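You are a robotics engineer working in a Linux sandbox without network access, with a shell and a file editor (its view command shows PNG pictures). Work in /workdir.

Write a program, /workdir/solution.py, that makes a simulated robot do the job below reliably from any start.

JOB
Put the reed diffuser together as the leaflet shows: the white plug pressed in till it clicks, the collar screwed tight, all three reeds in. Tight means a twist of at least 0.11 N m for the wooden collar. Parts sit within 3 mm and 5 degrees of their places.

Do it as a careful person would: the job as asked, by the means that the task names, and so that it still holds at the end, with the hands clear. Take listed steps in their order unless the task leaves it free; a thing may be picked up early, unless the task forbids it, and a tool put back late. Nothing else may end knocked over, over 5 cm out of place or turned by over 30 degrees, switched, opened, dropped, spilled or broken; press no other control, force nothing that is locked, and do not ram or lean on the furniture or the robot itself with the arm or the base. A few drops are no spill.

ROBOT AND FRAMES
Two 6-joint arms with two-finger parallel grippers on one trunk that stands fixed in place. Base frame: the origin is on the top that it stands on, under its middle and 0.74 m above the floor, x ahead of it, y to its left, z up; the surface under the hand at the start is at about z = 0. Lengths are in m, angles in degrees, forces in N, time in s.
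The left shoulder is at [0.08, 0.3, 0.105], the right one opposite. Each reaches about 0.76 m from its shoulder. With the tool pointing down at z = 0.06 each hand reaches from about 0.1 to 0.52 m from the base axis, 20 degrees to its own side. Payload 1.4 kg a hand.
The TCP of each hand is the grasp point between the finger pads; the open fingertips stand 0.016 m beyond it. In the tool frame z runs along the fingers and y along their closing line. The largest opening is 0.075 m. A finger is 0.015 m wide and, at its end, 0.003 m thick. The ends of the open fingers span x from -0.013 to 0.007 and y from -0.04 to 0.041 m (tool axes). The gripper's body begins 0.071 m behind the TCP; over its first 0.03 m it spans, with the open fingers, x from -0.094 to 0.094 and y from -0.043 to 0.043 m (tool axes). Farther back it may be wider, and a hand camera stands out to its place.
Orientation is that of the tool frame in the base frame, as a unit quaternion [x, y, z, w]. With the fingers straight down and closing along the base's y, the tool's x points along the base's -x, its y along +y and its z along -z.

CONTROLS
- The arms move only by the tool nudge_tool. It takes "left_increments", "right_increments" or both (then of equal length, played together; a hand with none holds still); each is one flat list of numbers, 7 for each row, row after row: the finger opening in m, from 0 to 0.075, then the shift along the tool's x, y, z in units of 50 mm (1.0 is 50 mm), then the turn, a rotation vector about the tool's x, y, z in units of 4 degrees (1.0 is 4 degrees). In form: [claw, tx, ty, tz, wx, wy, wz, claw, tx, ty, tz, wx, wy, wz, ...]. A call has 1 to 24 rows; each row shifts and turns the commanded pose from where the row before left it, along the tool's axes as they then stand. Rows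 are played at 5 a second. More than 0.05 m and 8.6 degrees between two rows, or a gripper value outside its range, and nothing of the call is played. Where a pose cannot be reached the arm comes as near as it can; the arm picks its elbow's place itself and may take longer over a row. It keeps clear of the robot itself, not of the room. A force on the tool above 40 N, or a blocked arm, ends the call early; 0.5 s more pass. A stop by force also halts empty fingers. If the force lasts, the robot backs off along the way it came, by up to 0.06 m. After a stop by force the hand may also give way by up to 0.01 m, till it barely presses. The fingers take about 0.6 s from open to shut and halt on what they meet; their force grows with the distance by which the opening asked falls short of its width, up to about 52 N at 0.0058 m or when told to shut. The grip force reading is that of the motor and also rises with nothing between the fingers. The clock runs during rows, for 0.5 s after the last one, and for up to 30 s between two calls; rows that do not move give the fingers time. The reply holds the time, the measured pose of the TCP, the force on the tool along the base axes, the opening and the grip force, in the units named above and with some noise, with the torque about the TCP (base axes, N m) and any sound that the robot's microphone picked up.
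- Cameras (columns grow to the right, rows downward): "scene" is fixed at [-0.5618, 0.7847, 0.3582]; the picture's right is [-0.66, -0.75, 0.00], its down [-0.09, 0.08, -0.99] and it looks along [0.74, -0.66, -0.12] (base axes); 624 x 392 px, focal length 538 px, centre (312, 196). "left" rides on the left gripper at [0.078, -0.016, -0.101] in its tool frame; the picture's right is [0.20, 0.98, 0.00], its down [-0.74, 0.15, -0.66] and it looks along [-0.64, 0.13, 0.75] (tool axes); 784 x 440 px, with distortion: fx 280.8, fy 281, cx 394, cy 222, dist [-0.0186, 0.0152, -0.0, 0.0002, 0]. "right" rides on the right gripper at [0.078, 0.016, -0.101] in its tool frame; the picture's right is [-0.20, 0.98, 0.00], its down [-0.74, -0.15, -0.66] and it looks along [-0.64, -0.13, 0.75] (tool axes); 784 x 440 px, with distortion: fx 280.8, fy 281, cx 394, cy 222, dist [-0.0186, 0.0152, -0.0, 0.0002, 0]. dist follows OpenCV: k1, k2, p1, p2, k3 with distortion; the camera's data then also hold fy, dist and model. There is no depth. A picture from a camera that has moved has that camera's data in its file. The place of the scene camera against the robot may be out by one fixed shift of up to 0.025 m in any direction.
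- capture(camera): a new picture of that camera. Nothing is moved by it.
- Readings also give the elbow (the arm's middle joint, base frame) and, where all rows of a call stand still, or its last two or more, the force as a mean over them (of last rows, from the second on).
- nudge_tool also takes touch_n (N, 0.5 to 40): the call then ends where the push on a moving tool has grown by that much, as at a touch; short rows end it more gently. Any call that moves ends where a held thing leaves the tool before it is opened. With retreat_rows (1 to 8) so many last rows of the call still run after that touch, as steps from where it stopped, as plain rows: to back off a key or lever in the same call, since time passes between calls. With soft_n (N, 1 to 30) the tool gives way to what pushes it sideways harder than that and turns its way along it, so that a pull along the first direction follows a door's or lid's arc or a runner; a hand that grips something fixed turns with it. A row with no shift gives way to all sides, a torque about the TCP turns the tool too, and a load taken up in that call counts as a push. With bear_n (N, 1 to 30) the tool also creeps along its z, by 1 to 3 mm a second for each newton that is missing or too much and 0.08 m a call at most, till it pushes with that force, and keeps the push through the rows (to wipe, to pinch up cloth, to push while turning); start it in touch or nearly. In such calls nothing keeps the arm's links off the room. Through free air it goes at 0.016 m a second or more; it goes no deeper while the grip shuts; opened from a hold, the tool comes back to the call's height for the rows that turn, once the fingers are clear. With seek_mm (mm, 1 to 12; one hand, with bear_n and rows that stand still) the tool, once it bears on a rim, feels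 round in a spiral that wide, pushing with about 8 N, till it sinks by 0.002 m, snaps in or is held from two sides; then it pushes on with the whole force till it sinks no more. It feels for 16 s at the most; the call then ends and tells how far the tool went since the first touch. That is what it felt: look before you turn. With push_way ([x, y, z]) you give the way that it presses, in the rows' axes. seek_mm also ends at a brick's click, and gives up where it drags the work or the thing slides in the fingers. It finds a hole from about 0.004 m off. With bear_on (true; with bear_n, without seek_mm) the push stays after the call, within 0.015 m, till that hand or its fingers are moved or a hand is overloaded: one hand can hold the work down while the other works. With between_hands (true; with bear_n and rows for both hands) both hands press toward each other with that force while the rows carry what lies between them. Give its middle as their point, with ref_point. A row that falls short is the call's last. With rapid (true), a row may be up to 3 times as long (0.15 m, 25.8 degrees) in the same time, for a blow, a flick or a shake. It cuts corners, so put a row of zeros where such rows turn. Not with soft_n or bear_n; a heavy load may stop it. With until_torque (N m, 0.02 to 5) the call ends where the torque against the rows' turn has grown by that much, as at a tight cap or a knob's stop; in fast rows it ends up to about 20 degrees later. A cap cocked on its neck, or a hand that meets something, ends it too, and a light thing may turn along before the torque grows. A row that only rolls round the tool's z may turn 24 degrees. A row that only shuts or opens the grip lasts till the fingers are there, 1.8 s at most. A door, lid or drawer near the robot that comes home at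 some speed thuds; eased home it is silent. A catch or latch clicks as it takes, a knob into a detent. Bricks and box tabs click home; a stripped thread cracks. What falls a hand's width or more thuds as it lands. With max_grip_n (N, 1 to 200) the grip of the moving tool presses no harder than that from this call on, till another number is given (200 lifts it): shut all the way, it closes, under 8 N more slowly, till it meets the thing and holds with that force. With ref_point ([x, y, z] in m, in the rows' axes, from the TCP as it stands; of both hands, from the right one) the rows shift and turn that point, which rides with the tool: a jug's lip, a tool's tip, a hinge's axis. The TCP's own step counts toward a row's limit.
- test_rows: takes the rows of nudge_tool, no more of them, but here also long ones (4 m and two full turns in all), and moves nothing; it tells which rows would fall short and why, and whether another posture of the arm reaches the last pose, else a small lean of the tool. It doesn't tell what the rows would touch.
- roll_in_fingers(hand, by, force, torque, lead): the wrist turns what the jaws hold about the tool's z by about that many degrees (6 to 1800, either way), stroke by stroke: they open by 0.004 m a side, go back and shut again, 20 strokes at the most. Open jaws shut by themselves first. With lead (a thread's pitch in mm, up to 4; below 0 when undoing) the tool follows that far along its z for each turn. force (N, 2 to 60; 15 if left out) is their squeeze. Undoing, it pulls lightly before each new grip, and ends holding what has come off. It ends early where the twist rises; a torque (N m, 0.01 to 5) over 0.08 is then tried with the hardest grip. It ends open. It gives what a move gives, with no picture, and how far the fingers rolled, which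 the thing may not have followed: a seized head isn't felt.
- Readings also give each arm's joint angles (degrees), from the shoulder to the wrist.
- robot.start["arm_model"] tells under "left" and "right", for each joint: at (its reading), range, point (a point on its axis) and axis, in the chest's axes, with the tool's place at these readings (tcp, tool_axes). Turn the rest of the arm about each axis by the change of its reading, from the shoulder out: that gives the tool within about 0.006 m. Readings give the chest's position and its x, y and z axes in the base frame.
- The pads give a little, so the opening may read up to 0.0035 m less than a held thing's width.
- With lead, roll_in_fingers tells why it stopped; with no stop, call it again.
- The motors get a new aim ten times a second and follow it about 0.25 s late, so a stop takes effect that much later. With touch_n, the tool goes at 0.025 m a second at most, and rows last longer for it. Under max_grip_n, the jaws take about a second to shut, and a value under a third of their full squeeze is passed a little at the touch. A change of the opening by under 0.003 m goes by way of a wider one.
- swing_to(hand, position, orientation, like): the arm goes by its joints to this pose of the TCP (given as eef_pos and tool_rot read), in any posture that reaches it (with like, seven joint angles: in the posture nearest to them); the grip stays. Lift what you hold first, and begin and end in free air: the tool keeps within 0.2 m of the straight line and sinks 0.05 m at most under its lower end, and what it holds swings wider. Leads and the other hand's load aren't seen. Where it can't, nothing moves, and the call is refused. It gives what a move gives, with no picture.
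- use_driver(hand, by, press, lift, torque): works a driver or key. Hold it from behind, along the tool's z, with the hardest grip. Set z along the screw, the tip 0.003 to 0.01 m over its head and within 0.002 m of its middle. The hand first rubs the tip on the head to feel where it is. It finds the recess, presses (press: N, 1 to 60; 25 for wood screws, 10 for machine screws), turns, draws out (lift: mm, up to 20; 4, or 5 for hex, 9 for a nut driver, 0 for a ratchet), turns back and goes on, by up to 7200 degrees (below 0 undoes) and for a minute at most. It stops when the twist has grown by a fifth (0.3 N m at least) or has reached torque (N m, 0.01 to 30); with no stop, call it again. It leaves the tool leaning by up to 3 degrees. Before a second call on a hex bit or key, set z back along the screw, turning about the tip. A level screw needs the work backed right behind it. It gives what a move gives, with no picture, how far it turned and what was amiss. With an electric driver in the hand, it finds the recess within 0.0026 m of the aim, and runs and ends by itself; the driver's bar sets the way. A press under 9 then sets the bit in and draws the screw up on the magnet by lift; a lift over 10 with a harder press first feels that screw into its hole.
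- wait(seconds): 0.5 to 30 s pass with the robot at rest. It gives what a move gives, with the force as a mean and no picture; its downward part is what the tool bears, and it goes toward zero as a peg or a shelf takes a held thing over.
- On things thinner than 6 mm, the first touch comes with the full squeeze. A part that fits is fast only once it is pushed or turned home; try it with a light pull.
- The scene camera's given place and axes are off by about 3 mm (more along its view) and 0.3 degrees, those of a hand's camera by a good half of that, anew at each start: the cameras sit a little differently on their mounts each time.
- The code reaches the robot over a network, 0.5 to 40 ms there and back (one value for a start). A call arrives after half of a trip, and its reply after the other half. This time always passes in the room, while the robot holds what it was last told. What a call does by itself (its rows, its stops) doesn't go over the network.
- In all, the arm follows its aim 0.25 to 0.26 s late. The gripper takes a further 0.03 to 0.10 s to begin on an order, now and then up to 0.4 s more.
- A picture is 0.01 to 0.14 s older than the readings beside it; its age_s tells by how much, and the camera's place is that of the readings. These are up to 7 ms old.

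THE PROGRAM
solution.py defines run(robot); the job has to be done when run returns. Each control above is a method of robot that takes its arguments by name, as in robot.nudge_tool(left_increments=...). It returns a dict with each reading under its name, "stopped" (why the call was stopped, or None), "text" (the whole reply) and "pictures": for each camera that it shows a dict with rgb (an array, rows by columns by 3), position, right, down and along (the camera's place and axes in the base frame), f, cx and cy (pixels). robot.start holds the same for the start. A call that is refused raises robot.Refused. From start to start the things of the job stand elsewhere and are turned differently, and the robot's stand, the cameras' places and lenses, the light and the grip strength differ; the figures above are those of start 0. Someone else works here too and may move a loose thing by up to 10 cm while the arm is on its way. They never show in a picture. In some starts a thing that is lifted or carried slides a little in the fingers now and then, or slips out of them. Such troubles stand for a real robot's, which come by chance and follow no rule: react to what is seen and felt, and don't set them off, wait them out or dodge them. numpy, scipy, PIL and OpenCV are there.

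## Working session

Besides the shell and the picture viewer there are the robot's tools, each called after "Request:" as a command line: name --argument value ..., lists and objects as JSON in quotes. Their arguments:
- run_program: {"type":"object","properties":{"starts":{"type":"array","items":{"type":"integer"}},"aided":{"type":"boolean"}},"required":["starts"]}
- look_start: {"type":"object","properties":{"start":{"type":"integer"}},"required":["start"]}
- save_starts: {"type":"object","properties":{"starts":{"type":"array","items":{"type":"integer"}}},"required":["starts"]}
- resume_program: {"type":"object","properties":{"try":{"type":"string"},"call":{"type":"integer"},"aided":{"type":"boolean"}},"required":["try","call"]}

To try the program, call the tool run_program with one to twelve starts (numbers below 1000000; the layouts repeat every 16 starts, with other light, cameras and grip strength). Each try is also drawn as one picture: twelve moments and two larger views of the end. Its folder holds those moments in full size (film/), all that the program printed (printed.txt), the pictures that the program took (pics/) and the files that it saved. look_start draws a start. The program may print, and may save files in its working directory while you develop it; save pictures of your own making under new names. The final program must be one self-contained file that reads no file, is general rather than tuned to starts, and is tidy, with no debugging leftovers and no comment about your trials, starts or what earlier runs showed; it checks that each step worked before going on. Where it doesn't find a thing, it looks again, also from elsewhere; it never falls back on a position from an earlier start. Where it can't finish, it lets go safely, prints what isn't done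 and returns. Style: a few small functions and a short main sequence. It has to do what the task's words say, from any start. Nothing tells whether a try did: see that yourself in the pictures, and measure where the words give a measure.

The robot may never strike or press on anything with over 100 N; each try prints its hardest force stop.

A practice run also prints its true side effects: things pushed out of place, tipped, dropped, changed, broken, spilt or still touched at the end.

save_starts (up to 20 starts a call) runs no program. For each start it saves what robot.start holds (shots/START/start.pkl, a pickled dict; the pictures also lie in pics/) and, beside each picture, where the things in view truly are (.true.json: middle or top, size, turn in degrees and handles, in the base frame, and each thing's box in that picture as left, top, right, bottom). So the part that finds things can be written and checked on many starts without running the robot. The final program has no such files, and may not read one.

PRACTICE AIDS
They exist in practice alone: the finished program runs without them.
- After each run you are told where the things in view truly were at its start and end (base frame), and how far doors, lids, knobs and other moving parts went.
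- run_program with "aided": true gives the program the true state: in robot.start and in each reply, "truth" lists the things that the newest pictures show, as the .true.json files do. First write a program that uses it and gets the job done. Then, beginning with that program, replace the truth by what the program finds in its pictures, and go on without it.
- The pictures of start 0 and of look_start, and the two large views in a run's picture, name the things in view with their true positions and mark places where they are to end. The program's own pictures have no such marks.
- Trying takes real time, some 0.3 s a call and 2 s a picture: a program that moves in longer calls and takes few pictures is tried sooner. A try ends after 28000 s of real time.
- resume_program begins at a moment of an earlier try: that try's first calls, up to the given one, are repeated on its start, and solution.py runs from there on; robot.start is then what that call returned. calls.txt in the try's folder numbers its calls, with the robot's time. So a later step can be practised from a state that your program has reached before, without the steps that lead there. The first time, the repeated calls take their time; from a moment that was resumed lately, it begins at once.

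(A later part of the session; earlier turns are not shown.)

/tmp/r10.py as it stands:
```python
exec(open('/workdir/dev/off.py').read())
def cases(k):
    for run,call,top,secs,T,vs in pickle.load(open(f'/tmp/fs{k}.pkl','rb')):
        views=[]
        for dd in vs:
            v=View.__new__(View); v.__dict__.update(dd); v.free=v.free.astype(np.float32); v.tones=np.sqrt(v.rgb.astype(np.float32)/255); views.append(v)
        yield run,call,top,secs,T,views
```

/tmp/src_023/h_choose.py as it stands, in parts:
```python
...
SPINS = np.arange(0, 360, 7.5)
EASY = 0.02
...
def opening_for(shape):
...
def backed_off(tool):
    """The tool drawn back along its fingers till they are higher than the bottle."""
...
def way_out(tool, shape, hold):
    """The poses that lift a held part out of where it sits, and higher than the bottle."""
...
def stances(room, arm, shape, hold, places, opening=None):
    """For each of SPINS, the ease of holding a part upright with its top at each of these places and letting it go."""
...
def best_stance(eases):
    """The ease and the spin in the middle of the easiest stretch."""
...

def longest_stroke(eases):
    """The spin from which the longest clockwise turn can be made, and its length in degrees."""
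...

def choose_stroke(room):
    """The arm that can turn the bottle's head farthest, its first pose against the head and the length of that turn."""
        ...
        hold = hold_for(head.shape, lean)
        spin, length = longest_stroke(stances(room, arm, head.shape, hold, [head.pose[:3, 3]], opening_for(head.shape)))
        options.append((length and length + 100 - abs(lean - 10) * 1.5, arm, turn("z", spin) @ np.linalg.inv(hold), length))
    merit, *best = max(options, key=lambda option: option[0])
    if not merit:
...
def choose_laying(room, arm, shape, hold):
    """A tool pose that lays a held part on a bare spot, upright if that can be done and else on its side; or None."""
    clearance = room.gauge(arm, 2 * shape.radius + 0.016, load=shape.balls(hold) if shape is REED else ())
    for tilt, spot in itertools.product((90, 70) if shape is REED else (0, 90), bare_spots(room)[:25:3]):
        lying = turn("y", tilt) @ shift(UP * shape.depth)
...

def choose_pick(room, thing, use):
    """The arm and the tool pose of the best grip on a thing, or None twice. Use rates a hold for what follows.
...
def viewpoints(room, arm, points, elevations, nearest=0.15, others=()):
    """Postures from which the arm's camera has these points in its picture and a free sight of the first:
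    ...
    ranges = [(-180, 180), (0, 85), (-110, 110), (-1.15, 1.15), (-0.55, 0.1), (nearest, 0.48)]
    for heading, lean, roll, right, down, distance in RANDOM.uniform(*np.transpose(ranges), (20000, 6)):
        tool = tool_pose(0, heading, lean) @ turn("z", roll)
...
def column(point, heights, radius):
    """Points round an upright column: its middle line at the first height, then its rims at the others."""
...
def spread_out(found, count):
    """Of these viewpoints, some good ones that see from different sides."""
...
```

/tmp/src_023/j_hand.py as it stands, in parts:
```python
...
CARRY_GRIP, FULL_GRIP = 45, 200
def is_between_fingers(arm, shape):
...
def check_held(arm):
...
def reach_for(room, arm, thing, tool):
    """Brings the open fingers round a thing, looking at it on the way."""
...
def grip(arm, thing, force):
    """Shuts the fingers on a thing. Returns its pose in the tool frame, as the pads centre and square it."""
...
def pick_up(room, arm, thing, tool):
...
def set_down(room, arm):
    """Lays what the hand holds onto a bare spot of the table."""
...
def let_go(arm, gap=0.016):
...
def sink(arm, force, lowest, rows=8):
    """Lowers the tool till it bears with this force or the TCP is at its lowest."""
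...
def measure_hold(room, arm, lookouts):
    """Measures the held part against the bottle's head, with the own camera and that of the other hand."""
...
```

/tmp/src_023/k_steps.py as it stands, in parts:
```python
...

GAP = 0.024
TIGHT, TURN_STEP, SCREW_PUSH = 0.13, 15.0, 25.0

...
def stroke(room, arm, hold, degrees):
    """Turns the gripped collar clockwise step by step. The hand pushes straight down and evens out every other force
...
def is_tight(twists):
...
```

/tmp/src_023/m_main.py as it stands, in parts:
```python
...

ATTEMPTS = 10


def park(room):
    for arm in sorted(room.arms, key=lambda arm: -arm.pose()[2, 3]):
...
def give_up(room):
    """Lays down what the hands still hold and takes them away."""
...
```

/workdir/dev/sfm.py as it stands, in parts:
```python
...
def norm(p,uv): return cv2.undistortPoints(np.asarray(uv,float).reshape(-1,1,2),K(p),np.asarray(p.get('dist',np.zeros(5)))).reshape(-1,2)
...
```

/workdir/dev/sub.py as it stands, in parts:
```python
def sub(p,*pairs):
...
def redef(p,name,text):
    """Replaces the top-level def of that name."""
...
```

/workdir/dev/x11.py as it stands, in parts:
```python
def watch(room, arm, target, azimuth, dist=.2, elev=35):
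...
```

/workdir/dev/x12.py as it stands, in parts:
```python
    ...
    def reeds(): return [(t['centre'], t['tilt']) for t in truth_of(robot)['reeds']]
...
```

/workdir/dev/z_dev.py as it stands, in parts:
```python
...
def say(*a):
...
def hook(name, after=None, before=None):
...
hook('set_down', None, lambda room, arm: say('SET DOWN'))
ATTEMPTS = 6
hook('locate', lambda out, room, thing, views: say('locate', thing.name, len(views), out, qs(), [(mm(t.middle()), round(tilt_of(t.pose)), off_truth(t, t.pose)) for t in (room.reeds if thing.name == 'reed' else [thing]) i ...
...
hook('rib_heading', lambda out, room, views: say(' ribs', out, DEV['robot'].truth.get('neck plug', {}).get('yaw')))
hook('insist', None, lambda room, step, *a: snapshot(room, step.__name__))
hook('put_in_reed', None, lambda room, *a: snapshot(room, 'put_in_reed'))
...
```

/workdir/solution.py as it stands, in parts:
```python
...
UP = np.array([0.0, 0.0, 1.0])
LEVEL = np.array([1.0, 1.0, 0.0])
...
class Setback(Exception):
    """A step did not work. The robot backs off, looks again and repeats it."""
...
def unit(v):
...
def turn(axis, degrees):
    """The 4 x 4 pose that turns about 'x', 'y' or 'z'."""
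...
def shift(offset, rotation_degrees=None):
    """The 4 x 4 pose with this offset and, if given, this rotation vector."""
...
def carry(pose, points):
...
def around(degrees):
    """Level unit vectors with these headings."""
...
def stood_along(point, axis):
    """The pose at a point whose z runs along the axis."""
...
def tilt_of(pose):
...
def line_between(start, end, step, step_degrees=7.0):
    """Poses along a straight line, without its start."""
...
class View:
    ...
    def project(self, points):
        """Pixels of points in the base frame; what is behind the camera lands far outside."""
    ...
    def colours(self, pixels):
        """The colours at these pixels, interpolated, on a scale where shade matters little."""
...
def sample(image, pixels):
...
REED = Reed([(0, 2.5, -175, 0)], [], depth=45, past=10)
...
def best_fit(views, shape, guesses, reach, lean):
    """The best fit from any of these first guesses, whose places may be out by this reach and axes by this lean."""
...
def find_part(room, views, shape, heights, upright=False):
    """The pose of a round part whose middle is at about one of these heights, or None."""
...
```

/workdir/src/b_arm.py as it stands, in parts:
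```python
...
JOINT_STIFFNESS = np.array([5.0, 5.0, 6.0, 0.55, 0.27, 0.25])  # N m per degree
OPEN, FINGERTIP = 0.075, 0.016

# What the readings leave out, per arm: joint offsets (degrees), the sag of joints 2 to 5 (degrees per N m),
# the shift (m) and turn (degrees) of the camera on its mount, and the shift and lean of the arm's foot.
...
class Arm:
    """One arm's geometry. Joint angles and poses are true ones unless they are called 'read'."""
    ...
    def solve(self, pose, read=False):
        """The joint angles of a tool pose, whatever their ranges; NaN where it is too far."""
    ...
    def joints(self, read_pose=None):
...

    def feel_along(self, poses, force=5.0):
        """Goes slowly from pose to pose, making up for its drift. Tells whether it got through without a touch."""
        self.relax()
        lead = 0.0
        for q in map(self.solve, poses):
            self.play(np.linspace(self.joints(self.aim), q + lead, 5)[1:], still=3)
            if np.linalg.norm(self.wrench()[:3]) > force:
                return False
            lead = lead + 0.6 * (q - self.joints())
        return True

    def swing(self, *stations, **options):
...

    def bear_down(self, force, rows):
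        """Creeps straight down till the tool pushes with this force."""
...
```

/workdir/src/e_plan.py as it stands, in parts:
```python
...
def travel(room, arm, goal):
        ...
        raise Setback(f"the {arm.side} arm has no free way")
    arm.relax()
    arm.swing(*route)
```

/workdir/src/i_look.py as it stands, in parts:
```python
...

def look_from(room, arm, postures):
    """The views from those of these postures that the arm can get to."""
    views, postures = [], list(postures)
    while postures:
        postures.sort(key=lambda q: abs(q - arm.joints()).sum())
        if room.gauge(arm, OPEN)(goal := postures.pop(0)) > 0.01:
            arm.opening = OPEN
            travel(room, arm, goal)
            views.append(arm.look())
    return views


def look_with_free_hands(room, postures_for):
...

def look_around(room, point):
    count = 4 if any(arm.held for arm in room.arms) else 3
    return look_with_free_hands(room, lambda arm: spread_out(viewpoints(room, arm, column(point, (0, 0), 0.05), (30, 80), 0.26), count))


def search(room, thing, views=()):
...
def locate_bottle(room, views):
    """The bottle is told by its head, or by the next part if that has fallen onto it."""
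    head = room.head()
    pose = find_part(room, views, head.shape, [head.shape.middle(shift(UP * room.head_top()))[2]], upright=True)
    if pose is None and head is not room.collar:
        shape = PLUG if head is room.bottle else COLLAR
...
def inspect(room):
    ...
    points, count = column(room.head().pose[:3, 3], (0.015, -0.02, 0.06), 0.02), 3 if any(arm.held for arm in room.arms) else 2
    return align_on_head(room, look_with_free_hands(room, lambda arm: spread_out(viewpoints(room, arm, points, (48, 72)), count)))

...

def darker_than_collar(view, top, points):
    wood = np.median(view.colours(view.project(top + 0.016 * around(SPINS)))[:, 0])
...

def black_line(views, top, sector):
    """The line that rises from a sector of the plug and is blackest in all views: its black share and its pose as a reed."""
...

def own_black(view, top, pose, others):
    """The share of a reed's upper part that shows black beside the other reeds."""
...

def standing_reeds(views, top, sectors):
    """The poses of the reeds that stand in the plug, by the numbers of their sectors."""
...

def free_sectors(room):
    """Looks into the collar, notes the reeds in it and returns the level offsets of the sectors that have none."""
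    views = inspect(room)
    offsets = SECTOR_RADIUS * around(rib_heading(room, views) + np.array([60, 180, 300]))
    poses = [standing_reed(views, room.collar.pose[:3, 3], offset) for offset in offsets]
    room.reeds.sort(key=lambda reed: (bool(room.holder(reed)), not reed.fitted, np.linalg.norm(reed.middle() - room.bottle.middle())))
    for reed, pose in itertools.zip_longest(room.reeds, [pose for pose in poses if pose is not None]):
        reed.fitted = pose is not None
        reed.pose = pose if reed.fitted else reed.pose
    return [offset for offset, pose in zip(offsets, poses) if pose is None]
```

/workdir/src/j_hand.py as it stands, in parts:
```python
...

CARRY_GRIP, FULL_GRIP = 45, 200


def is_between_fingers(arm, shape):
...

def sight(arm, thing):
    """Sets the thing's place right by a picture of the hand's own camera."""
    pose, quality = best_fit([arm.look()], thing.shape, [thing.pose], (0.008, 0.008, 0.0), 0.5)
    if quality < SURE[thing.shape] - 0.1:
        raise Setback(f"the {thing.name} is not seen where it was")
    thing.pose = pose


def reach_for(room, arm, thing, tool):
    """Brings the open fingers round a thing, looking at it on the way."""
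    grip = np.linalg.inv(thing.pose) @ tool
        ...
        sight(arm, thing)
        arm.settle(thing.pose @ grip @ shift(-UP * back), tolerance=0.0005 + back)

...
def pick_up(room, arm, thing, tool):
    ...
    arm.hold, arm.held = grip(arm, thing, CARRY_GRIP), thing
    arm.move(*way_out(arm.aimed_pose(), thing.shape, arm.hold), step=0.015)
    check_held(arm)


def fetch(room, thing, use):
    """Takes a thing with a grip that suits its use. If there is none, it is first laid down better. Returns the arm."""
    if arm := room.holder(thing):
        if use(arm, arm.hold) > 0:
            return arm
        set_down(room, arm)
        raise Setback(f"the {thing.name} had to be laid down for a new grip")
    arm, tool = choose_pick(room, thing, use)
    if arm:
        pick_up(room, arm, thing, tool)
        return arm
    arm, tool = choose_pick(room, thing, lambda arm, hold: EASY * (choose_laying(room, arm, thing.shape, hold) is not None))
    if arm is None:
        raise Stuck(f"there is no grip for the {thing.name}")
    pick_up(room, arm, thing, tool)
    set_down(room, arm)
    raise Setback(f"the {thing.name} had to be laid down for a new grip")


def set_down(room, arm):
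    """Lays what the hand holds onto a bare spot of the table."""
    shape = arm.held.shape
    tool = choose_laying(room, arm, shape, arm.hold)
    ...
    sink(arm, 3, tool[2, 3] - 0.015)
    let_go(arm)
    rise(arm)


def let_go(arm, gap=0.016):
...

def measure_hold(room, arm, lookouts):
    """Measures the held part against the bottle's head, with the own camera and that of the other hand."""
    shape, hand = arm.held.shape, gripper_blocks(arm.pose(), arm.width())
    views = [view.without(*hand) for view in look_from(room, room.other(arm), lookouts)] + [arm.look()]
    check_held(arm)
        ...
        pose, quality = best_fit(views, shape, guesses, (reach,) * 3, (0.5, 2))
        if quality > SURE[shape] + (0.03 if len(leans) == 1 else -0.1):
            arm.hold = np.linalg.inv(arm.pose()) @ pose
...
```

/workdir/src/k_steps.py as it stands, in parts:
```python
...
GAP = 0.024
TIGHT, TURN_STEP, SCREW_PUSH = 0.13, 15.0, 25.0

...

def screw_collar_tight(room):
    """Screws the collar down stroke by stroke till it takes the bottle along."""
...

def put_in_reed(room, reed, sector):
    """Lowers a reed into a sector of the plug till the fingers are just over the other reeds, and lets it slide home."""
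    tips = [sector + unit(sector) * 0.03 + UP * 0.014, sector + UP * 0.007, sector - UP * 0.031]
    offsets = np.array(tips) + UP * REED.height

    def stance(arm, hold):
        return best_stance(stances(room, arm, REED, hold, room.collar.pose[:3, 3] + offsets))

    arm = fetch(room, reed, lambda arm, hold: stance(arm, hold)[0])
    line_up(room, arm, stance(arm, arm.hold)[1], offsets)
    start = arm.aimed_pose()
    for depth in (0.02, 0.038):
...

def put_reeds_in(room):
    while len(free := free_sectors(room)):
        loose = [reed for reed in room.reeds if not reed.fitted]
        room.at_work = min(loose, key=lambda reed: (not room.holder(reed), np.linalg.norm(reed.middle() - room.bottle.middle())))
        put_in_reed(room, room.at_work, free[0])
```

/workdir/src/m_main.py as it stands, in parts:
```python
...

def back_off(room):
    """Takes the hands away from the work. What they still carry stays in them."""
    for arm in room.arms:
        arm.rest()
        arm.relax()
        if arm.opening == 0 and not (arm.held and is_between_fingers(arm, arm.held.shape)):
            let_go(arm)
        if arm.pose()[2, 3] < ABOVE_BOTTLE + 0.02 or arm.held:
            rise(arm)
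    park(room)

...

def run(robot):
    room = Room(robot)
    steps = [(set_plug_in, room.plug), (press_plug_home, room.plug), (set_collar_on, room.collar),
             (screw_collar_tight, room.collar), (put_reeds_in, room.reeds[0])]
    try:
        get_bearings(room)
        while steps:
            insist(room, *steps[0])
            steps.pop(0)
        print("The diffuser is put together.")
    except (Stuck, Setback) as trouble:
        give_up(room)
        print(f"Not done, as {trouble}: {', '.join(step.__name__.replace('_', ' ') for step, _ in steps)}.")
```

```bash
cd /workdir && cat > /tmp/e2.py <<'E'
exec(open('/workdir/dev/sub.py').read())
sub('b_arm.py','''    def feel_along(self, poses, force=5.0):
        """Goes slowly from pose to pose, making up for its drift. Tells whether it got through without a touch."""
        self.relax()
        lead = 0.0
        for q in map(self.solve, poses):
            self.play(np.linspace(self.joints(self.aim), q + lead, 5)[1:], still=3)
            if np.linalg.norm(self.wrench()[:3]) > force:
                return False
            lead = lead + 0.6 * (q - self.joints())
        return True
''','''    def lower(self, pose, depth):
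        """Goes straight down from a pose in short legs, making up for its drift. Tells whether it got there without a touch."""
        self.relax()
        lead = 0.0
        for sunk in np.linspace(0, depth, int(depth / 0.003) + 1):
            q = self.solve(shift(-UP * sunk) @ pose)
            self.play(np.linspace(self.joints(self.aim), q + lead, 4)[1:], still=3)
            if self.wrench()[2] > TOUCH:
                return False
            lead = lead + 0.6 * (q - self.joints())
        return True
''','OPEN, FINGERTIP = 0.075, 0.016\n','OPEN, FINGERTIP = 0.075, 0.016\nTOUCH = 4.5  # N; the joints\' friction reads as less\n')

for name in ('darker_than_collar','black_line','own_black'): redef('i_look.py',name,'')
redef('i_look.py','standing_reeds','''
def reed_merit(view, top, others):
    """For each pixel, how much it speaks for a reed over the collar that is none of the others."""
    wood = np.median(view.colours(view.project(top + 0.016 * around(SPINS)))[:, 0])
    unexplained = np.ones(view.free.shape, np.uint8)
    for pose in others:
        corners = carry(pose, column(0 * UP, (0, 0, -0.075), REED.radius + 0.0007))
        cv2.fillConvexPoly(unexplained, cv2.convexHull(np.int32(view.project(corners) * 16)), 0, shift=4)
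    return np.where(view.tones.max(2) < 0.8 * wood, unexplained, np.float32(-4)) * view.free


def standing_reeds(views, top, sectors):
    """The poses of the reeds that stand in the plug, however they lean, by the numbers of their sectors."""
    steps = np.linspace(-0.27, 0.27, 25)
    slopes = np.array([[x, y, 1] for x, y in itertools.product(steps, steps) if np.hypot(x, y) < 0.275])
    feet = top - UP * 0.011 + np.vstack([0 * UP, 0.0012 * around(SPINS[::8]), 0.0024 * around(SPINS[::4])])
    lines = np.concatenate(feet[:, None, None] + slopes[:, None] * np.arange(0.013, 0.075, 0.004)[:, None])
    flanks = [np.outer([-0.0015, 0.0015], unit(np.cross(UP, top - view.origin))) for view in views]
    pixels = [[view.project(lines[:, :, None] + sector + flank) for view, flank in zip(views, flanks)] for sector in sectors]
    poses = {}
    for number in [0, 1, 2] * 3:
        poses.pop(number, None)
        merits = np.mean([sample(reed_merit(view, top, poses.values()), probes) for view, probes in zip(views, pixels[number])], axis=(0, 2, 3))
        if merits.max() > 0.18:
            first, last = lines[merits.argmax()][[0, -1]] + sectors[number]
            poses[number] = stood_along(first + unit(last - first) * (REED_TOP - first[2]), last - first)
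    return poses
''')
redef('i_look.py','free_sectors','''
def free_sectors(room):
    """Looks into the collar, notes the reeds in it and returns the level offsets of the sectors that have none."""
    views = inspect(room)
    sectors = SECTOR_RADIUS * around(rib_heading(room, views) + np.array([60, 180, 300]))
    poses = standing_reeds(views, room.collar.pose[:3, 3], sectors)
    room.reeds.sort(key=lambda reed: (bool(room.holder(reed)), not reed.fitted, np.linalg.norm((reed.middle() - room.bottle.middle()) * LEVEL)))
    for reed, pose in itertools.zip_longest(room.reeds, poses.values()):
        reed.fitted = pose is not None
        reed.pose = pose if reed.fitted else reed.pose
    return [sector for number, sector in enumerate(sectors) if number not in poses]
''')
redef('i_look.py','look_from','''
def look_from(room, arm, postures):
    """The views from those of these postures that the arm can get to."""
    views, postures = [], list(postures)
    arm.opening = OPEN
    while postures:
        postures.sort(key=lambda q: abs(q - arm.joints()).sum())
        if route := route_to(room, arm, postures.pop(0)):
            arm.follow(route)
            views.append(arm.look())
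    return views
''')
redef('i_look.py','look_around','''
def look_around(room, point):
    count = 4 if any(arm.held for arm in room.arms) else 3
    return look_with_free_hands(room, lambda arm: lookouts(room, arm, viewpoints(room, arm, column(point, (0, 0), 0.05), (30, 80), 0.26), count))
''')
redef('i_look.py','search','''
def search(room, thing, views=(), thorough=False):
    """Looks for a thing near its last place, then over the whole table, then into the table's corners.
    A thorough search does not stop before it has seen the whole table."""
    places = [] if thing.pose is None else [thing.middle() * LEVEL + UP * 0.04]
    places += [None, [0.2, 0.4, 0], [0.2, -0.4, 0], [0.1, 0, 0], [0.42, 0.2, 0], [0.42, -0.2, 0]]
    for place in places:
        views = [*views, *(look_with_free_hands(room, lambda arm: SURVEY) if place is None else look_around(room, np.array(place)))]
        thorough = thorough and place is not None
        if not thorough and locate(room, thing, views):
            return
    raise Stuck(f"the {thing.name} cannot be found")
''')
sub('i_look.py','''    head = room.head()
    pose = find_part(room, views, head.shape, [head.shape.middle(shift(UP * room.head_top()))[2]], upright=True)
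''','''    head, riders = room.head(), [corners - room.collar.pose[:3, 3] for corners in fitted_reeds(room)]
    pose = find_part(room, views, head.shape, [head.shape.middle(shift(UP * room.head_top()))[2]], True, riders)
''','''    return align_on_head(room, look_with_free_hands(room, lambda arm: spread_out(viewpoints(room, arm, points, (48, 72)), count)))''',
'''    return align_on_head(room, look_with_free_hands(room, lambda arm: lookouts(room, arm, viewpoints(room, arm, points, (48, 72)), count)))''')
sub('e_plan.py','''    arm.relax()
    arm.swing(*route)''','''    arm.follow(route)''')
sub('b_arm.py','''    def bear_down(self''','''    def follow(self, route):
        self.relax()
        self.swing(*route)

    def bear_down(self''')

# ---- choosing
sub('h_choose.py','(20000, 6)','(50000, 6)')
s=open('/workdir/src/h_choose.py').read()
s+='''

def lookouts(room, arm, found, count):
    """Of these viewpoints, some good ones that see from different sides and that the arm can get to."""
    for _ in range(4):
        postures = spread_out(found, count)
        blocked = [q for q in postures if not route_to(room, arm, q)]
        found = [viewpoint for viewpoint in found if all(abs(viewpoint[1] - q).max() > 25 for q in blocked)]
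        if not blocked:
            break
    return postures
'''
open('/workdir/src/h_choose.py','w').write(s)
redef('h_choose.py','longest_stroke','''
def longest_stroke(possible):
    """The spin from which the longest clockwise turn can be made, and its length in degrees."""
    lengths = [len(list(itertools.takewhile(lambda k: possible[k], range(first, first - 21, -1)))) for first in range(len(SPINS))]
    return SPINS[np.argmax(lengths)], max(max(lengths) - 1, 0) * SPINS[1]
''')
sub('h_choose.py','''        spin, length = longest_stroke(stances(room, arm, head.shape, hold, [head.pose[:3, 3]], opening_for(head.shape)))
        options.append((length and length + 100 - abs(lean - 10) * 1.5, arm, turn("z", spin) @ np.linalg.inv(hold), length))
''','''        eases = stances(room, arm, head.shape, hold, [head.pose[:3, 3]], opening_for(head.shape))
        for least, bonus in ((0.01, 100), (0.002, 0)):
            spin, length = longest_stroke(eases > least)
            merit = length and length + 100 - abs(lean - 10) * 1.5 + bonus * (length >= 60)
            options.append((merit, arm, turn("z", spin) @ np.linalg.inv(hold), length))
''')

# ---- hand
redef('j_hand.py','sight','''
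def sight(arm, thing):
    """Sets the thing's place right by a picture of the hand's own camera. Its height is taken as known, unless the view grazes it."""
    view = arm.look()
    grazing = abs(unit(thing.pose[:3, 3] - view.origin)[2]) < 0.3
    pose, quality = best_fit([view], thing.shape, [thing.pose], (0.008, 0.008, 0.004 * grazing), 0.5)
    if quality < SEEN[thing.shape]:
        raise Setback(f"the {thing.name} is not seen where it was")
    thing.pose = pose
''')
sub('j_hand.py','tolerance=0.0005 + back)','tolerance=0.001 + back)','''    arm.move(*way_out(arm.aimed_pose(), thing.shape, arm.hold), step=0.015)
''','''    rise(room, arm)
''','''    let_go(arm)
    rise(arm)
''','''    let_go(arm)
    rise(room, arm)
''','SURE[shape] + (0.03 if len(leans) == 1 else -0.1)','SEEN[shape] + 0.13 * (len(leans) == 1)','def measure_hold(room, arm, lookouts)','def measure_hold(room, arm, postures)','room.other(arm), lookouts)]','room.other(arm), postures)]')
redef('j_hand.py','fetch','''
def fetch(room, thing, use):
    """Takes a thing with a grip that suits its use and returns the arm. If there is no such grip, or if the thing
    has given much trouble, it is first laid down anew."""
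    thing.tries += 1
    if arm := room.holder(thing):
        if thing.tries % 4 and use(arm, arm.hold) > 0:
            return arm
        set_down(room, arm)
    if thing.tries > 1:
        search(room, thing, thorough=thing.tries > 2)
    arm, tool = choose_pick(room, thing, use)
    if arm:
        pick_up(room, arm, thing, tool)
        return arm
    arm, tool = choose_pick(room, thing, lambda arm, hold: EASY * (choose_laying(room, arm, thing.shape, hold) is not None))
    if arm is None:
        raise Stuck(f"there is no grip for the {thing.name}")
    pick_up(room, arm, thing, tool)
    set_down(room, arm)
    raise Setback(f"the {thing.name} had to be laid down for a new grip")
''')
redef('j_hand.py','rise','''
def way_back(room, arm):
    """The poses that take the hand away from the work. A part leaves the bottle the way it came."""
    tool = arm.aimed_pose()
    if not arm.held:
        return [backed_off(tool)] if tool[2, 3] < 0.2 else []
    shape, part = arm.held.shape, tool @ arm.hold
    foot = carry(part, -UP * shape.height) - room.head().pose[:3, 3]
    if np.linalg.norm(foot * LEVEL) < 0.025 and foot[2] > -0.08:
        lifted = shift(UP * max(HOVER - foot[2], 0)) @ tool
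        return [lifted, shift(unit(foot * LEVEL) * ASIDE * (shape is REED)) @ lifted]
    return way_out(tool, shape, arm.hold) if shape.corners(part)[:, 2].min() < RIM_TOP else []


def rise(room, arm):
    """Draws the hand back from the work, as far as it can."""
    stops = way_back(room, arm)
    path = [arm.solve(pose) for start, end in zip([arm.aimed_pose(), *stops], stops) for pose in line_between(start, end, 0.012)]
    arm.play(list(itertools.takewhile(lambda q: arm.spare_range(q) > 1, path)))
''')
sub('j_hand.py','CARRY_GRIP, FULL_GRIP = 45, 200\n','CARRY_GRIP, FULL_GRIP = 45, 200\nHOVER, ASIDE = 0.014, 0.03  # how far over the bottle\'s head and beside it a reed\'s foot comes in\n')
redef('j_hand.py','line_up','''
def tool_over(room, arm, spin, offset):
    """The tool pose that holds its part upright with the top at this offset from the bottle's head."""
    return shift(room.head().pose[:3, 3] + offset) @ turn("z", spin) @ np.linalg.inv(arm.hold)


def take_stance(room, arm, offsets):
    """Brings the held part to the first of these offsets, with the hand turned so that the other one can watch.
    Returns the spin and the postures to watch from."""
    shape, top, watcher = arm.held.shape, room.head().pose[:3, 3], room.other(arm)
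    points = column(top, (0.03, -0.02, 0.08) if shape is REED else (0.015, -0.005, 0.05), 0.02)
    eases = stances(room, arm, shape, arm.hold, top + offsets)
    for needed in (2, 2, 1, 1, 1):
        room_left, spin = best_stance(eases)
        if room_left <= 0:
            break
        tools = [tool_over(room, arm, spin, offset) for offset in offsets]
        later = [arm.solve(tool) for tool in (*tools, backed_off(tools[-1]))]
        travel(room, arm, later[0])
        postures = lookouts(room, watcher, viewpoints(room, watcher, points, (15, 55), others=later), 2)
        eases[abs((SPINS - spin + 180) % 360 - 180) < 30] = 0
        if len(postures) >= (needed if eases.max() > 0 else 1):
            return spin, postures
    raise Setback(f"the {arm.held.name} cannot be watched over the bottle")


def line_up(room, arm, offsets):
    """Brings the held part upright to the last but one of these offsets from the bottle's head, by way of the first.
    Returns the tool pose that has it exactly there."""
    shape = arm.held.shape
    spin, postures = take_stance(room, arm, offsets)
    for attempt in range(6):
        measure_hold(room, arm, postures)
        now, hover = arm.pose() @ arm.hold, tool_over(room, arm, spin, offsets[-2])
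        miss = carry(hover @ arm.hold, -UP * shape.height) - carry(now, -UP * shape.height)
        if max(np.linalg.norm(miss * [1, 1, 0.3]) / 0.0015, tilt_of(now) / (1.0 if shape is REED else 3.0)) < 1 + 0.2 * attempt:
            return hover
        arm.settle(hover if np.linalg.norm(miss) < 0.008 or tilt_of(now) < 3 else tool_over(room, arm, spin, offsets[0]), step=0.008)
    raise Setback(f"the {arm.held.name} does not come to rest over the bottle")
''')

# ---- steps
redef('k_steps.py','set_on','''
def bring(room, thing, offsets):
    """Fetches a thing and lines it up over the bottle. Returns the arm and the tool pose to go down from."""
    places = room.head().pose[:3, 3] + offsets
    arm = fetch(room, thing, lambda arm, hold: stances(room, arm, thing.shape, hold, places).max())
    return arm, line_up(room, arm, offsets)


def leave(room, arm):
    rise(room, arm)
    park(room)


def set_on(room, thing, top):
    """Sets a part onto the bottle's head, where its top is to come to rest at about this height."""
    offsets = np.outer([thing.shape.height + GAP, top - room.head().pose[2, 3]], UP)
    arm, hover = bring(room, thing, offsets)
    seat = hover[2, 3] - (offsets[0] - offsets[1])[2]
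    arm.lower(hover, GAP + 0.002)
    sink(arm, 6, seat - 0.006)
    check_held(arm)
    if abs(arm.pose()[2, 3] - seat) > 0.006:
        raise Setback(f"the {thing.name} did not come to rest in its place")
    let_go(arm)
    thing.fitted = True
    room.note_head(room.bottle.pose)
    leave(room, arm)
''')
sub('k_steps.py','''    rise(arm)
    park(room)
    if not room.has_clicked():''','''    leave(room, arm)
    if not room.has_clicked():''')
redef('k_steps.py','screw_collar_tight','''
def screw_from_one_stance(room):
    """Makes strokes till the collar is tight or the bottle has wandered. Returns the twists."""
    collar, twists = room.collar, []
    arm, first, length = choose_stroke(room)
    reach_for(room, arm, collar, shift(collar.pose[:3, 3]) @ first)
    place = collar.pose[:3, 3]
    while True:
        hold = grip(arm, collar, FULL_GRIP)
        twists += stroke(room, arm, hold, length)
        let_go(arm, 0.022)
        room.note_head(arm.pose() @ hold)
        if is_tight(twists) or room.turned > MOST_TURN or np.linalg.norm((collar.pose[:3, 3] - place) * LEVEL) > 0.007:
            leave(room, arm)
            return twists
        arm.move(*(collar.pose @ turn("z", -back) @ first for back in np.arange(length - SPINS[1], -1, -SPINS[1])))
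        arm.settle(collar.pose @ first)


def screw_collar_tight(room):
    """Screws the collar down till it is so tight that it takes the bottle along."""
    twists = screw_from_one_stance(room)
    while not is_tight(twists) and room.turned <= MOST_TURN:
        twists += screw_from_one_stance(room)
    if not is_tight(twists) or room.head_top() > COLLAR_TOP + 0.001:
        raise Setback("the collar is not down and tight")
''')
sub('k_steps.py','TIGHT, TURN_STEP, SCREW_PUSH = 0.13, 15.0, 25.0','TIGHT, SCREW_PUSH = 0.13, 25.0\nTURN_STEP, MOST_TURN = 15.0, 1800.0')
redef('k_steps.py','put_in_reed','''
def put_in_reed(room, reed, sector):
    """Lowers a reed into a sector of the plug till the fingers are just over the other reeds, and lets it slide home."""
    feet = np.array([sector + unit(sector) * ASIDE + UP * HOVER, sector + UP * 0.007, sector - UP * 0.031])
    arm, hover = bring(room, reed, feet + UP * REED.height)
    if not arm.lower(hover, (feet[1] - feet[2])[2]):
        raise Setback("the reed stands on the plug")
    let_go(arm, 0.01)
    reed.fitted, reed.pose = True, shift((room.collar.pose[:3, 3] + sector) * LEVEL + UP * REED_TOP)
    leave(room, arm)
''')
redef('k_steps.py','put_reeds_in','''
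def put_reeds_in(room):
    while free := free_sectors(room):
        loose = [reed for reed in room.reeds if not reed.fitted]
        reed = min(loose, key=lambda reed: (not room.holder(reed), -reed.tries, np.linalg.norm(reed.middle() - room.bottle.middle())))
        if reed.tries >= ATTEMPTS:
            raise Stuck("a reed does not go in")
        put_in_reed(room, reed, free[0])
''')
redef('m_main.py','back_off','''
def back_off(room):
    """Takes the hands away from the work. What they still carry stays in them."""
    for arm in room.arms:
        arm.rest()
        if arm.opening == 0 and not (arm.held and is_between_fingers(arm, arm.held.shape)):
            let_go(arm)
        rise(room, arm)
    park(room)
''')
redef('m_main.py','insist','''
def insist(room, step):
    """Does a step. After a setback it backs off, finds the bottle anew and tries again."""
    for attempt in range(ATTEMPTS):
        try:
            if attempt:
                back_off(room)
                search(room, room.bottle, thorough=attempt % 3 == 0)
            return step(room)
        except Setback as setback:
            print(f"Setback: {setback}.")
    raise Stuck("there were too many setbacks")
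''')
redef('m_main.py','run','''
def run(robot):
    room, steps = Room(robot), [set_plug_in, press_plug_home, set_collar_on, screw_collar_tight, put_reeds_in]
    try:
        get_bearings(room)
        while steps:
            insist(room, steps[0])
            steps.pop(0)
        print("The diffuser is put together.")
    except (Stuck, Setback) as trouble:
        give_up(room)
        print(f"Not done, as {trouble}: {', '.join(step.__name__.replace('_', ' ') for step in steps)}.")
''')
E
python /tmp/e2.py && ./build.sh && python -m pyflakes solution.py 2>&1 | head; grep -n "at_work\|rise(arm\|feel_along\|SURE" solution.py
```

```text
python3.13: No module named pyflakes
860:SURE = {PLUG: 0.66, COLLAR: 0.66, BOTTLE: 0.5, REED: 0.83}  # the share of a part's edges that has to be found in a search
1009:            if sum(view.shows(spot) for view in views) >= 3 and not any(quality > SURE[shape] + 0.15 for _, quality in fits):
1015:    return pose if quality > SURE[shape] else None
1034:        if quality > SURE[REED] and apart:
```

```bash
cd /workdir && cat > /tmp/e3.py <<'E'
exec(open('/workdir/dev/sub.py').read())
sub('j_hand.py','        return [backed_off(tool)] if tool[2, 3] < 0.2 else []\n','        return [backed_off(tool)]\n')
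redef('m_main.py','park','''
def is_parked(arm):
    return abs(arm.joints() - PARK).max() < 3


def park(room):
    for arm in sorted(room.arms, key=lambda arm: -arm.pose()[2, 3]):
        if not is_parked(arm):
            travel(room, arm, PARK)
''')
redef('m_main.py','back_off','''
def back_off(room):
    """Takes the hands away from the work. What they still carry stays in them."""
    for arm in room.arms:
        arm.rest()
        if arm.opening == 0 and not (arm.held and is_between_fingers(arm, arm.held.shape)):
            lost = arm.held
            let_go(arm)
            if lost:
                lost.pose = shift(-UP * lost.shape.corners(lost.pose)[:, 2].min()) @ lost.pose
        if arm.opening < OPEN and not is_parked(arm):
            rise(room, arm)
    park(room)
''')
sub('m_main.py','ATTEMPTS = 10\n\n\n','')
sub('k_steps.py','GAP = 0.024\n','ATTEMPTS = 12\nGAP = 0.024  # how far over the bottle\'s head a part is lined up\n')
sub('/workdir/dev/z_dev.py','ATTEMPTS = 6','ATTEMPTS = 7',
"hook('insist', None,","""hook('take_stance', lambda out, room, arm, *a: say(' stance', out[0], len(out[1]), 'lookouts'))
_lower = Arm.lower
def lower(arm, pose, depth):
    n = len(DEV['robot'].log); ok = _lower(arm, pose, depth); log = DEV['robot'].log[n:]; was = arm.reply; track = []
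    for _, _, r in log:
        arm.reply = r; track.append((carry(arm.pose() @ arm.hold, -UP * arm.held.shape.height) - carry(pose @ arm.hold, -UP * arm.held.shape.height))[:2])
    arm.reply = was
    say(' lower', ok, 'off', [round(float(np.linalg.norm(t)) * 1000, 1) for t in track], 'Fz', [round(r[arm.side + '_mean force'][2], 1) for _, _, r in log if arm.side + '_mean force' in r]); return ok
Arm.lower = lower
hook('insist', None,""")
E
python /tmp/e3.py && sed -i 's/best_stance(stances(room,a,th.shape,h,b+offs))\[0\]/stances(room,a,th.shape,h,b+offs).max()/; s/best_stance(stances(room,a,REED,h,b+offs))\[0\]/stances(room,a,REED,h,b+offs).max()/' /tmp/t3.py && export OMP_NUM_THREADS=1; time (python /tmp/t3.py 0 2 > /tmp/o0 2>&1 & python /tmp/t3.py 1 2 > /tmp/o1 2>&1; wait); cat /tmp/o0 /tmp/o1 | sed 's/([0-9]*s)//g'
```

```text
 0 B5.3 183 [ 0.25 -0.04] | p l30 side l80 over NONE | c l20 side NONE r100 over r140 | R r60 lying l60
 2 B4.5 186 [ 0.2  -0.02] | p l20 side NONE l110 over NONE | c l20 side l80 over NONE | R r40 lying l70
 4 B6.8 159 [0.32 0.06] | p l20 side l80 over NONE | c r40 side NONE NONE over NONE | R l30 lying NONE r130
 6 B4.6 191 [0.39 0.09] | p l40 side NONE l110 over NONE | c l30 side l80 over l140 | R l40 lying NONE r110
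 8 B6.1 153 [ 0.09 -0.06] | p l30 side NONE NONE over NONE | c r20 side NONE r110 over r140 | R l70 lying l90
10 B5.1 171 [ 0.26 -0.05] | p l20 side NONE r100 over NONE | c l20 side NONE r100 over NONE | R r40 lying NONE l120
12 B5.0 170 [0.13 0.15] | p l20 side NONE l60 over NONE | c l20 side NONE l90 over l140 | R r40 lying r100
14 B4.7 173 [0.13 0.05] | p l20 side r80 over NONE | c l20 side NONE l100 over l140 | R r50 lying r80
 1 B4.0 171 [0.27 0.02] | p l20 side l60 over NONE | c l30 side l50 over l140 | R l40 lying r90
 3 B6.3 184 [0.42 0.12] | p l20 side NONE l100 over NONE | c l20 side NONE l100 over l140 | R l40 lying l80
 5 B3.8 196 [ 0.36 -0.01] | p l30 side NONE l120 over NONE | c l20 side l50 over l140 | R r40 lying l100
 7 B4.6 160 [ 0.31 -0.09] | p l40 side NONE l120 over NONE | c r20 side r80 over l140 | R l50 lying l100
 9 B3.9 186 [0.2  0.04] | p l20 side NONE l110 over NONE | c l20 side l80 over NONE | R l40 lying l60
11 B5.5 152 [0.29 0.04] | p l20 side l80 over NONE | c r20 side r80 over r140 | R l70 lying r100
13 B2.6 185 [ 0.19 -0.19] | p r20 side l70 over NONE | c l30 side NONE l120 over l140 | R r40 lying l100
15 B5.8 163 [ 0.24 -0.32] | p r20 side NONE r70 over NONE | c r30 side l80 over r140 | R r40 lying NONE l70
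real	1m55.300s
user	3m36.908s
sys	0m2.081s
```

```bash
cd /workdir && sed -i 's/(90, 70) if shape is REED else (0, 90), bare/(90, 70) if shape is REED else (0, 90, 110), bare/' src/h_choose.py && export OMP_NUM_THREADS=1; time (python /tmp/t3.py 0 2 > /tmp/o0 2>&1 & python /tmp/t3.py 1 2 > /tmp/o1 2>&1; wait); cat /tmp/o0 /tmp/o1 | sed 's/([0-9]*s)//g'
```

```text
 0 B5.3 183 [ 0.25 -0.04] | p l30 side l80 over l150 | c l20 side NONE r100 over l160 | R r60 lying l60
 2 B4.5 186 [ 0.2  -0.02] | p l20 side NONE l110 over l150 | c l20 side l80 over l160 | R r40 lying l70
 4 B6.8 159 [0.32 0.06] | p l20 side l80 over NONE | c r40 side NONE NONE over NONE | R l30 lying NONE r130
 6 B4.6 191 [0.39 0.09] | p l40 side NONE l110 over NONE | c l30 side l80 over l150 | R l40 lying NONE r110
 8 B6.1 153 [ 0.09 -0.06] | p l30 side NONE NONE over l150 | c r20 side NONE r110 over r150 | R l70 lying l90
10 B5.1 171 [ 0.26 -0.05] | p l20 side NONE r100 over l150 | c l20 side NONE r100 over l160 | R r40 lying NONE l120
12 B5.0 170 [0.13 0.15] | p l20 side NONE l60 over l150 | c l20 side NONE l90 over l150 | R r40 lying r100
14 B4.7 173 [0.13 0.05] | p l20 side r80 over r150 | c l20 side NONE l100 over l150 | R r50 lying r80
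 1 B4.0 171 [0.27 0.02] | p l20 side l60 over l150 | c l30 side l50 over l150 | R l40 lying r90
 3 B6.3 184 [0.42 0.12] | p l20 side NONE l100 over r150 | c l20 side NONE l100 over l150 | R l40 lying l80
 5 B3.8 196 [ 0.36 -0.01] | p l30 side NONE l120 over l150 | c l20 side l50 over l150 | R r40 lying l100
 7 B4.6 160 [ 0.31 -0.09] | p l40 side NONE l120 over l140 | c r20 side r80 over l150 | R l50 lying l100
 9 B3.9 186 [0.2  0.04] | p l20 side NONE l110 over l150 | c l20 side l80 over l160 | R l40 lying l60
11 B5.5 152 [0.29 0.04] | p l20 side l80 over NONE | c r20 side r80 over r150 | R l70 lying r100
13 B2.6 185 [ 0.19 -0.19] | p r20 side l70 over r150 | c l30 side NONE l120 over r160 | R r40 lying l100
15 B5.8 163 [ 0.24 -0.32] | p r20 side NONE r70 over r150 | c r30 side l80 over l160 | R r40 lying NONE l70
real	2m3.024s
user	3m50.957s
sys	0m1.874s
```

```bash
cd /workdir && cat > /tmp/e4.py <<'E'
exec(open('/workdir/dev/sub.py').read())
sub('h_choose.py','(0, 90, 110), bare','(0, 30, 90, 110), bare','''def choose_pick(room''','''def laying_merit(room, arm, shape, hold):
    tool = choose_laying(room, arm, shape, hold)
    return 0.0 if tool is None else EASY if tilt_of(tool @ hold) < 45 else EASY / 10


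def choose_pick(room''')
sub('j_hand.py','EASY * (choose_laying(room, arm, thing.shape, hold) is not None))','laying_merit(room, arm, thing.shape, hold))')
sub('/tmp/t3.py','EASY * (choose_laying(room, arm, th.shape, hold) is not None)','laying_merit(room, arm, th.shape, hold)')
E
python /tmp/e4.py && export OMP_NUM_THREADS=1; time (python /tmp/t3.py 0 2 > /tmp/o0 2>&1 & python /tmp/t3.py 1 2 > /tmp/o1 2>&1; wait); cat /tmp/o0 /tmp/o1 | cut -d'|' -f2- 
cat > /tmp/r13.py <<'E'
exec(open('/tmp/r10.py').read())
for run,call,top,secs,T,views in list(cases(sys.argv[1]))[-14:]:
    t0=time.time(); P=standing_reeds(views,top,secs); print(len(P)==len(T),end=' ')
print(round(time.time()-t0,1))
E
python /tmp/r13.py 1; ./build.sh dev/z_dev.py
```

```text
 p l30(1s) side l80(1s) over l150(2s) | c l20(0s) side NONE(0s) r100(1s) over r150(3s) | R r60(2s) lying l60(2s)
 p l20(1s) side NONE(1s) l100(2s) over l150(5s) | c l20(1s) side l80(1s) over l160(3s) | R r40(1s) lying l70(2s)
 p l20(1s) side l80(1s) over NONE(2s) | c r40(1s) side NONE(0s) NONE(0s) over NONE(1s) | R l30(1s) lying NONE(1s) r130(1s)
 p l40(2s) side NONE(1s) l110(2s) over NONE(2s) | c l30(1s) side l80(1s) over l150(3s) | R l40(1s) lying NONE(1s) r110(2s)
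 p l30(3s) side NONE(0s) NONE(0s) over r150(6s) | c r20(1s) side NONE(1s) r100(2s) over r150(4s) | R l70(1s) lying l90(2s)
 p l20(2s) side NONE(1s) r100(1s) over l150(5s) | c l20(1s) side NONE(0s) r100(1s) over l160(5s) | R r40(2s) lying NONE(1s) l120(1s)
 p l20(1s) side NONE(1s) l60(1s) over l150(5s) | c l20(2s) side NONE(1s) l80(2s) over l150(4s) | R r40(3s) lying r100(2s)
 p l20(2s) side r80(1s) over r150(4s) | c l20(1s) side NONE(1s) l100(2s) over l150(3s) | R r50(1s) lying r80(1s)
 p l20(1s) side l60(0s) over l150(3s) | c l30(1s) side l50(1s) over l150(3s) | R l40(1s) lying r90(2s)
 p l20(1s) side NONE(0s) l100(1s) over r150(3s) | c l20(1s) side NONE(1s) l90(2s) over l150(2s) | R l40(1s) lying l80(2s)
 p l30(1s) side NONE(0s) l120(1s) over l150(3s) | c l20(1s) side l50(0s) over l150(2s) | R r40(1s) lying l100(2s)
 p l40(1s) side NONE(0s) l120(0s) over l140(1s) | c r20(2s) side r80(1s) over l150(4s) | R l50(1s) lying l100(2s)
 p l20(2s) side NONE(1s) l90(2s) over l150(5s) | c l20(1s) side l80(1s) over l160(3s) | R l40(1s) lying l60(2s)
 p l20(2s) side l80(1s) over NONE(1s) | c r20(2s) side r80(1s) over r150(3s) | R l70(2s) lying r100(1s)
 p r20(2s) side l70(1s) over r150(5s) | c l30(3s) side NONE(1s) l120(1s) over r160(3s) | R r40(1s) lying l100(1s)
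 p r20(3s) side NONE(1s) r70(1s) over r150(5s) | c r30(2s) side l80(1s) over r140(2s) | R r40(2s) lying NONE(1s) l70(1s)
True True True True True True True True True True True True True True 2.4
real	2m20.377s
user	4m20.006s
sys	0m1.760s
```

```bash
cd /workdir && cp -r src /tmp/src_024
```

```text
(no output)
```

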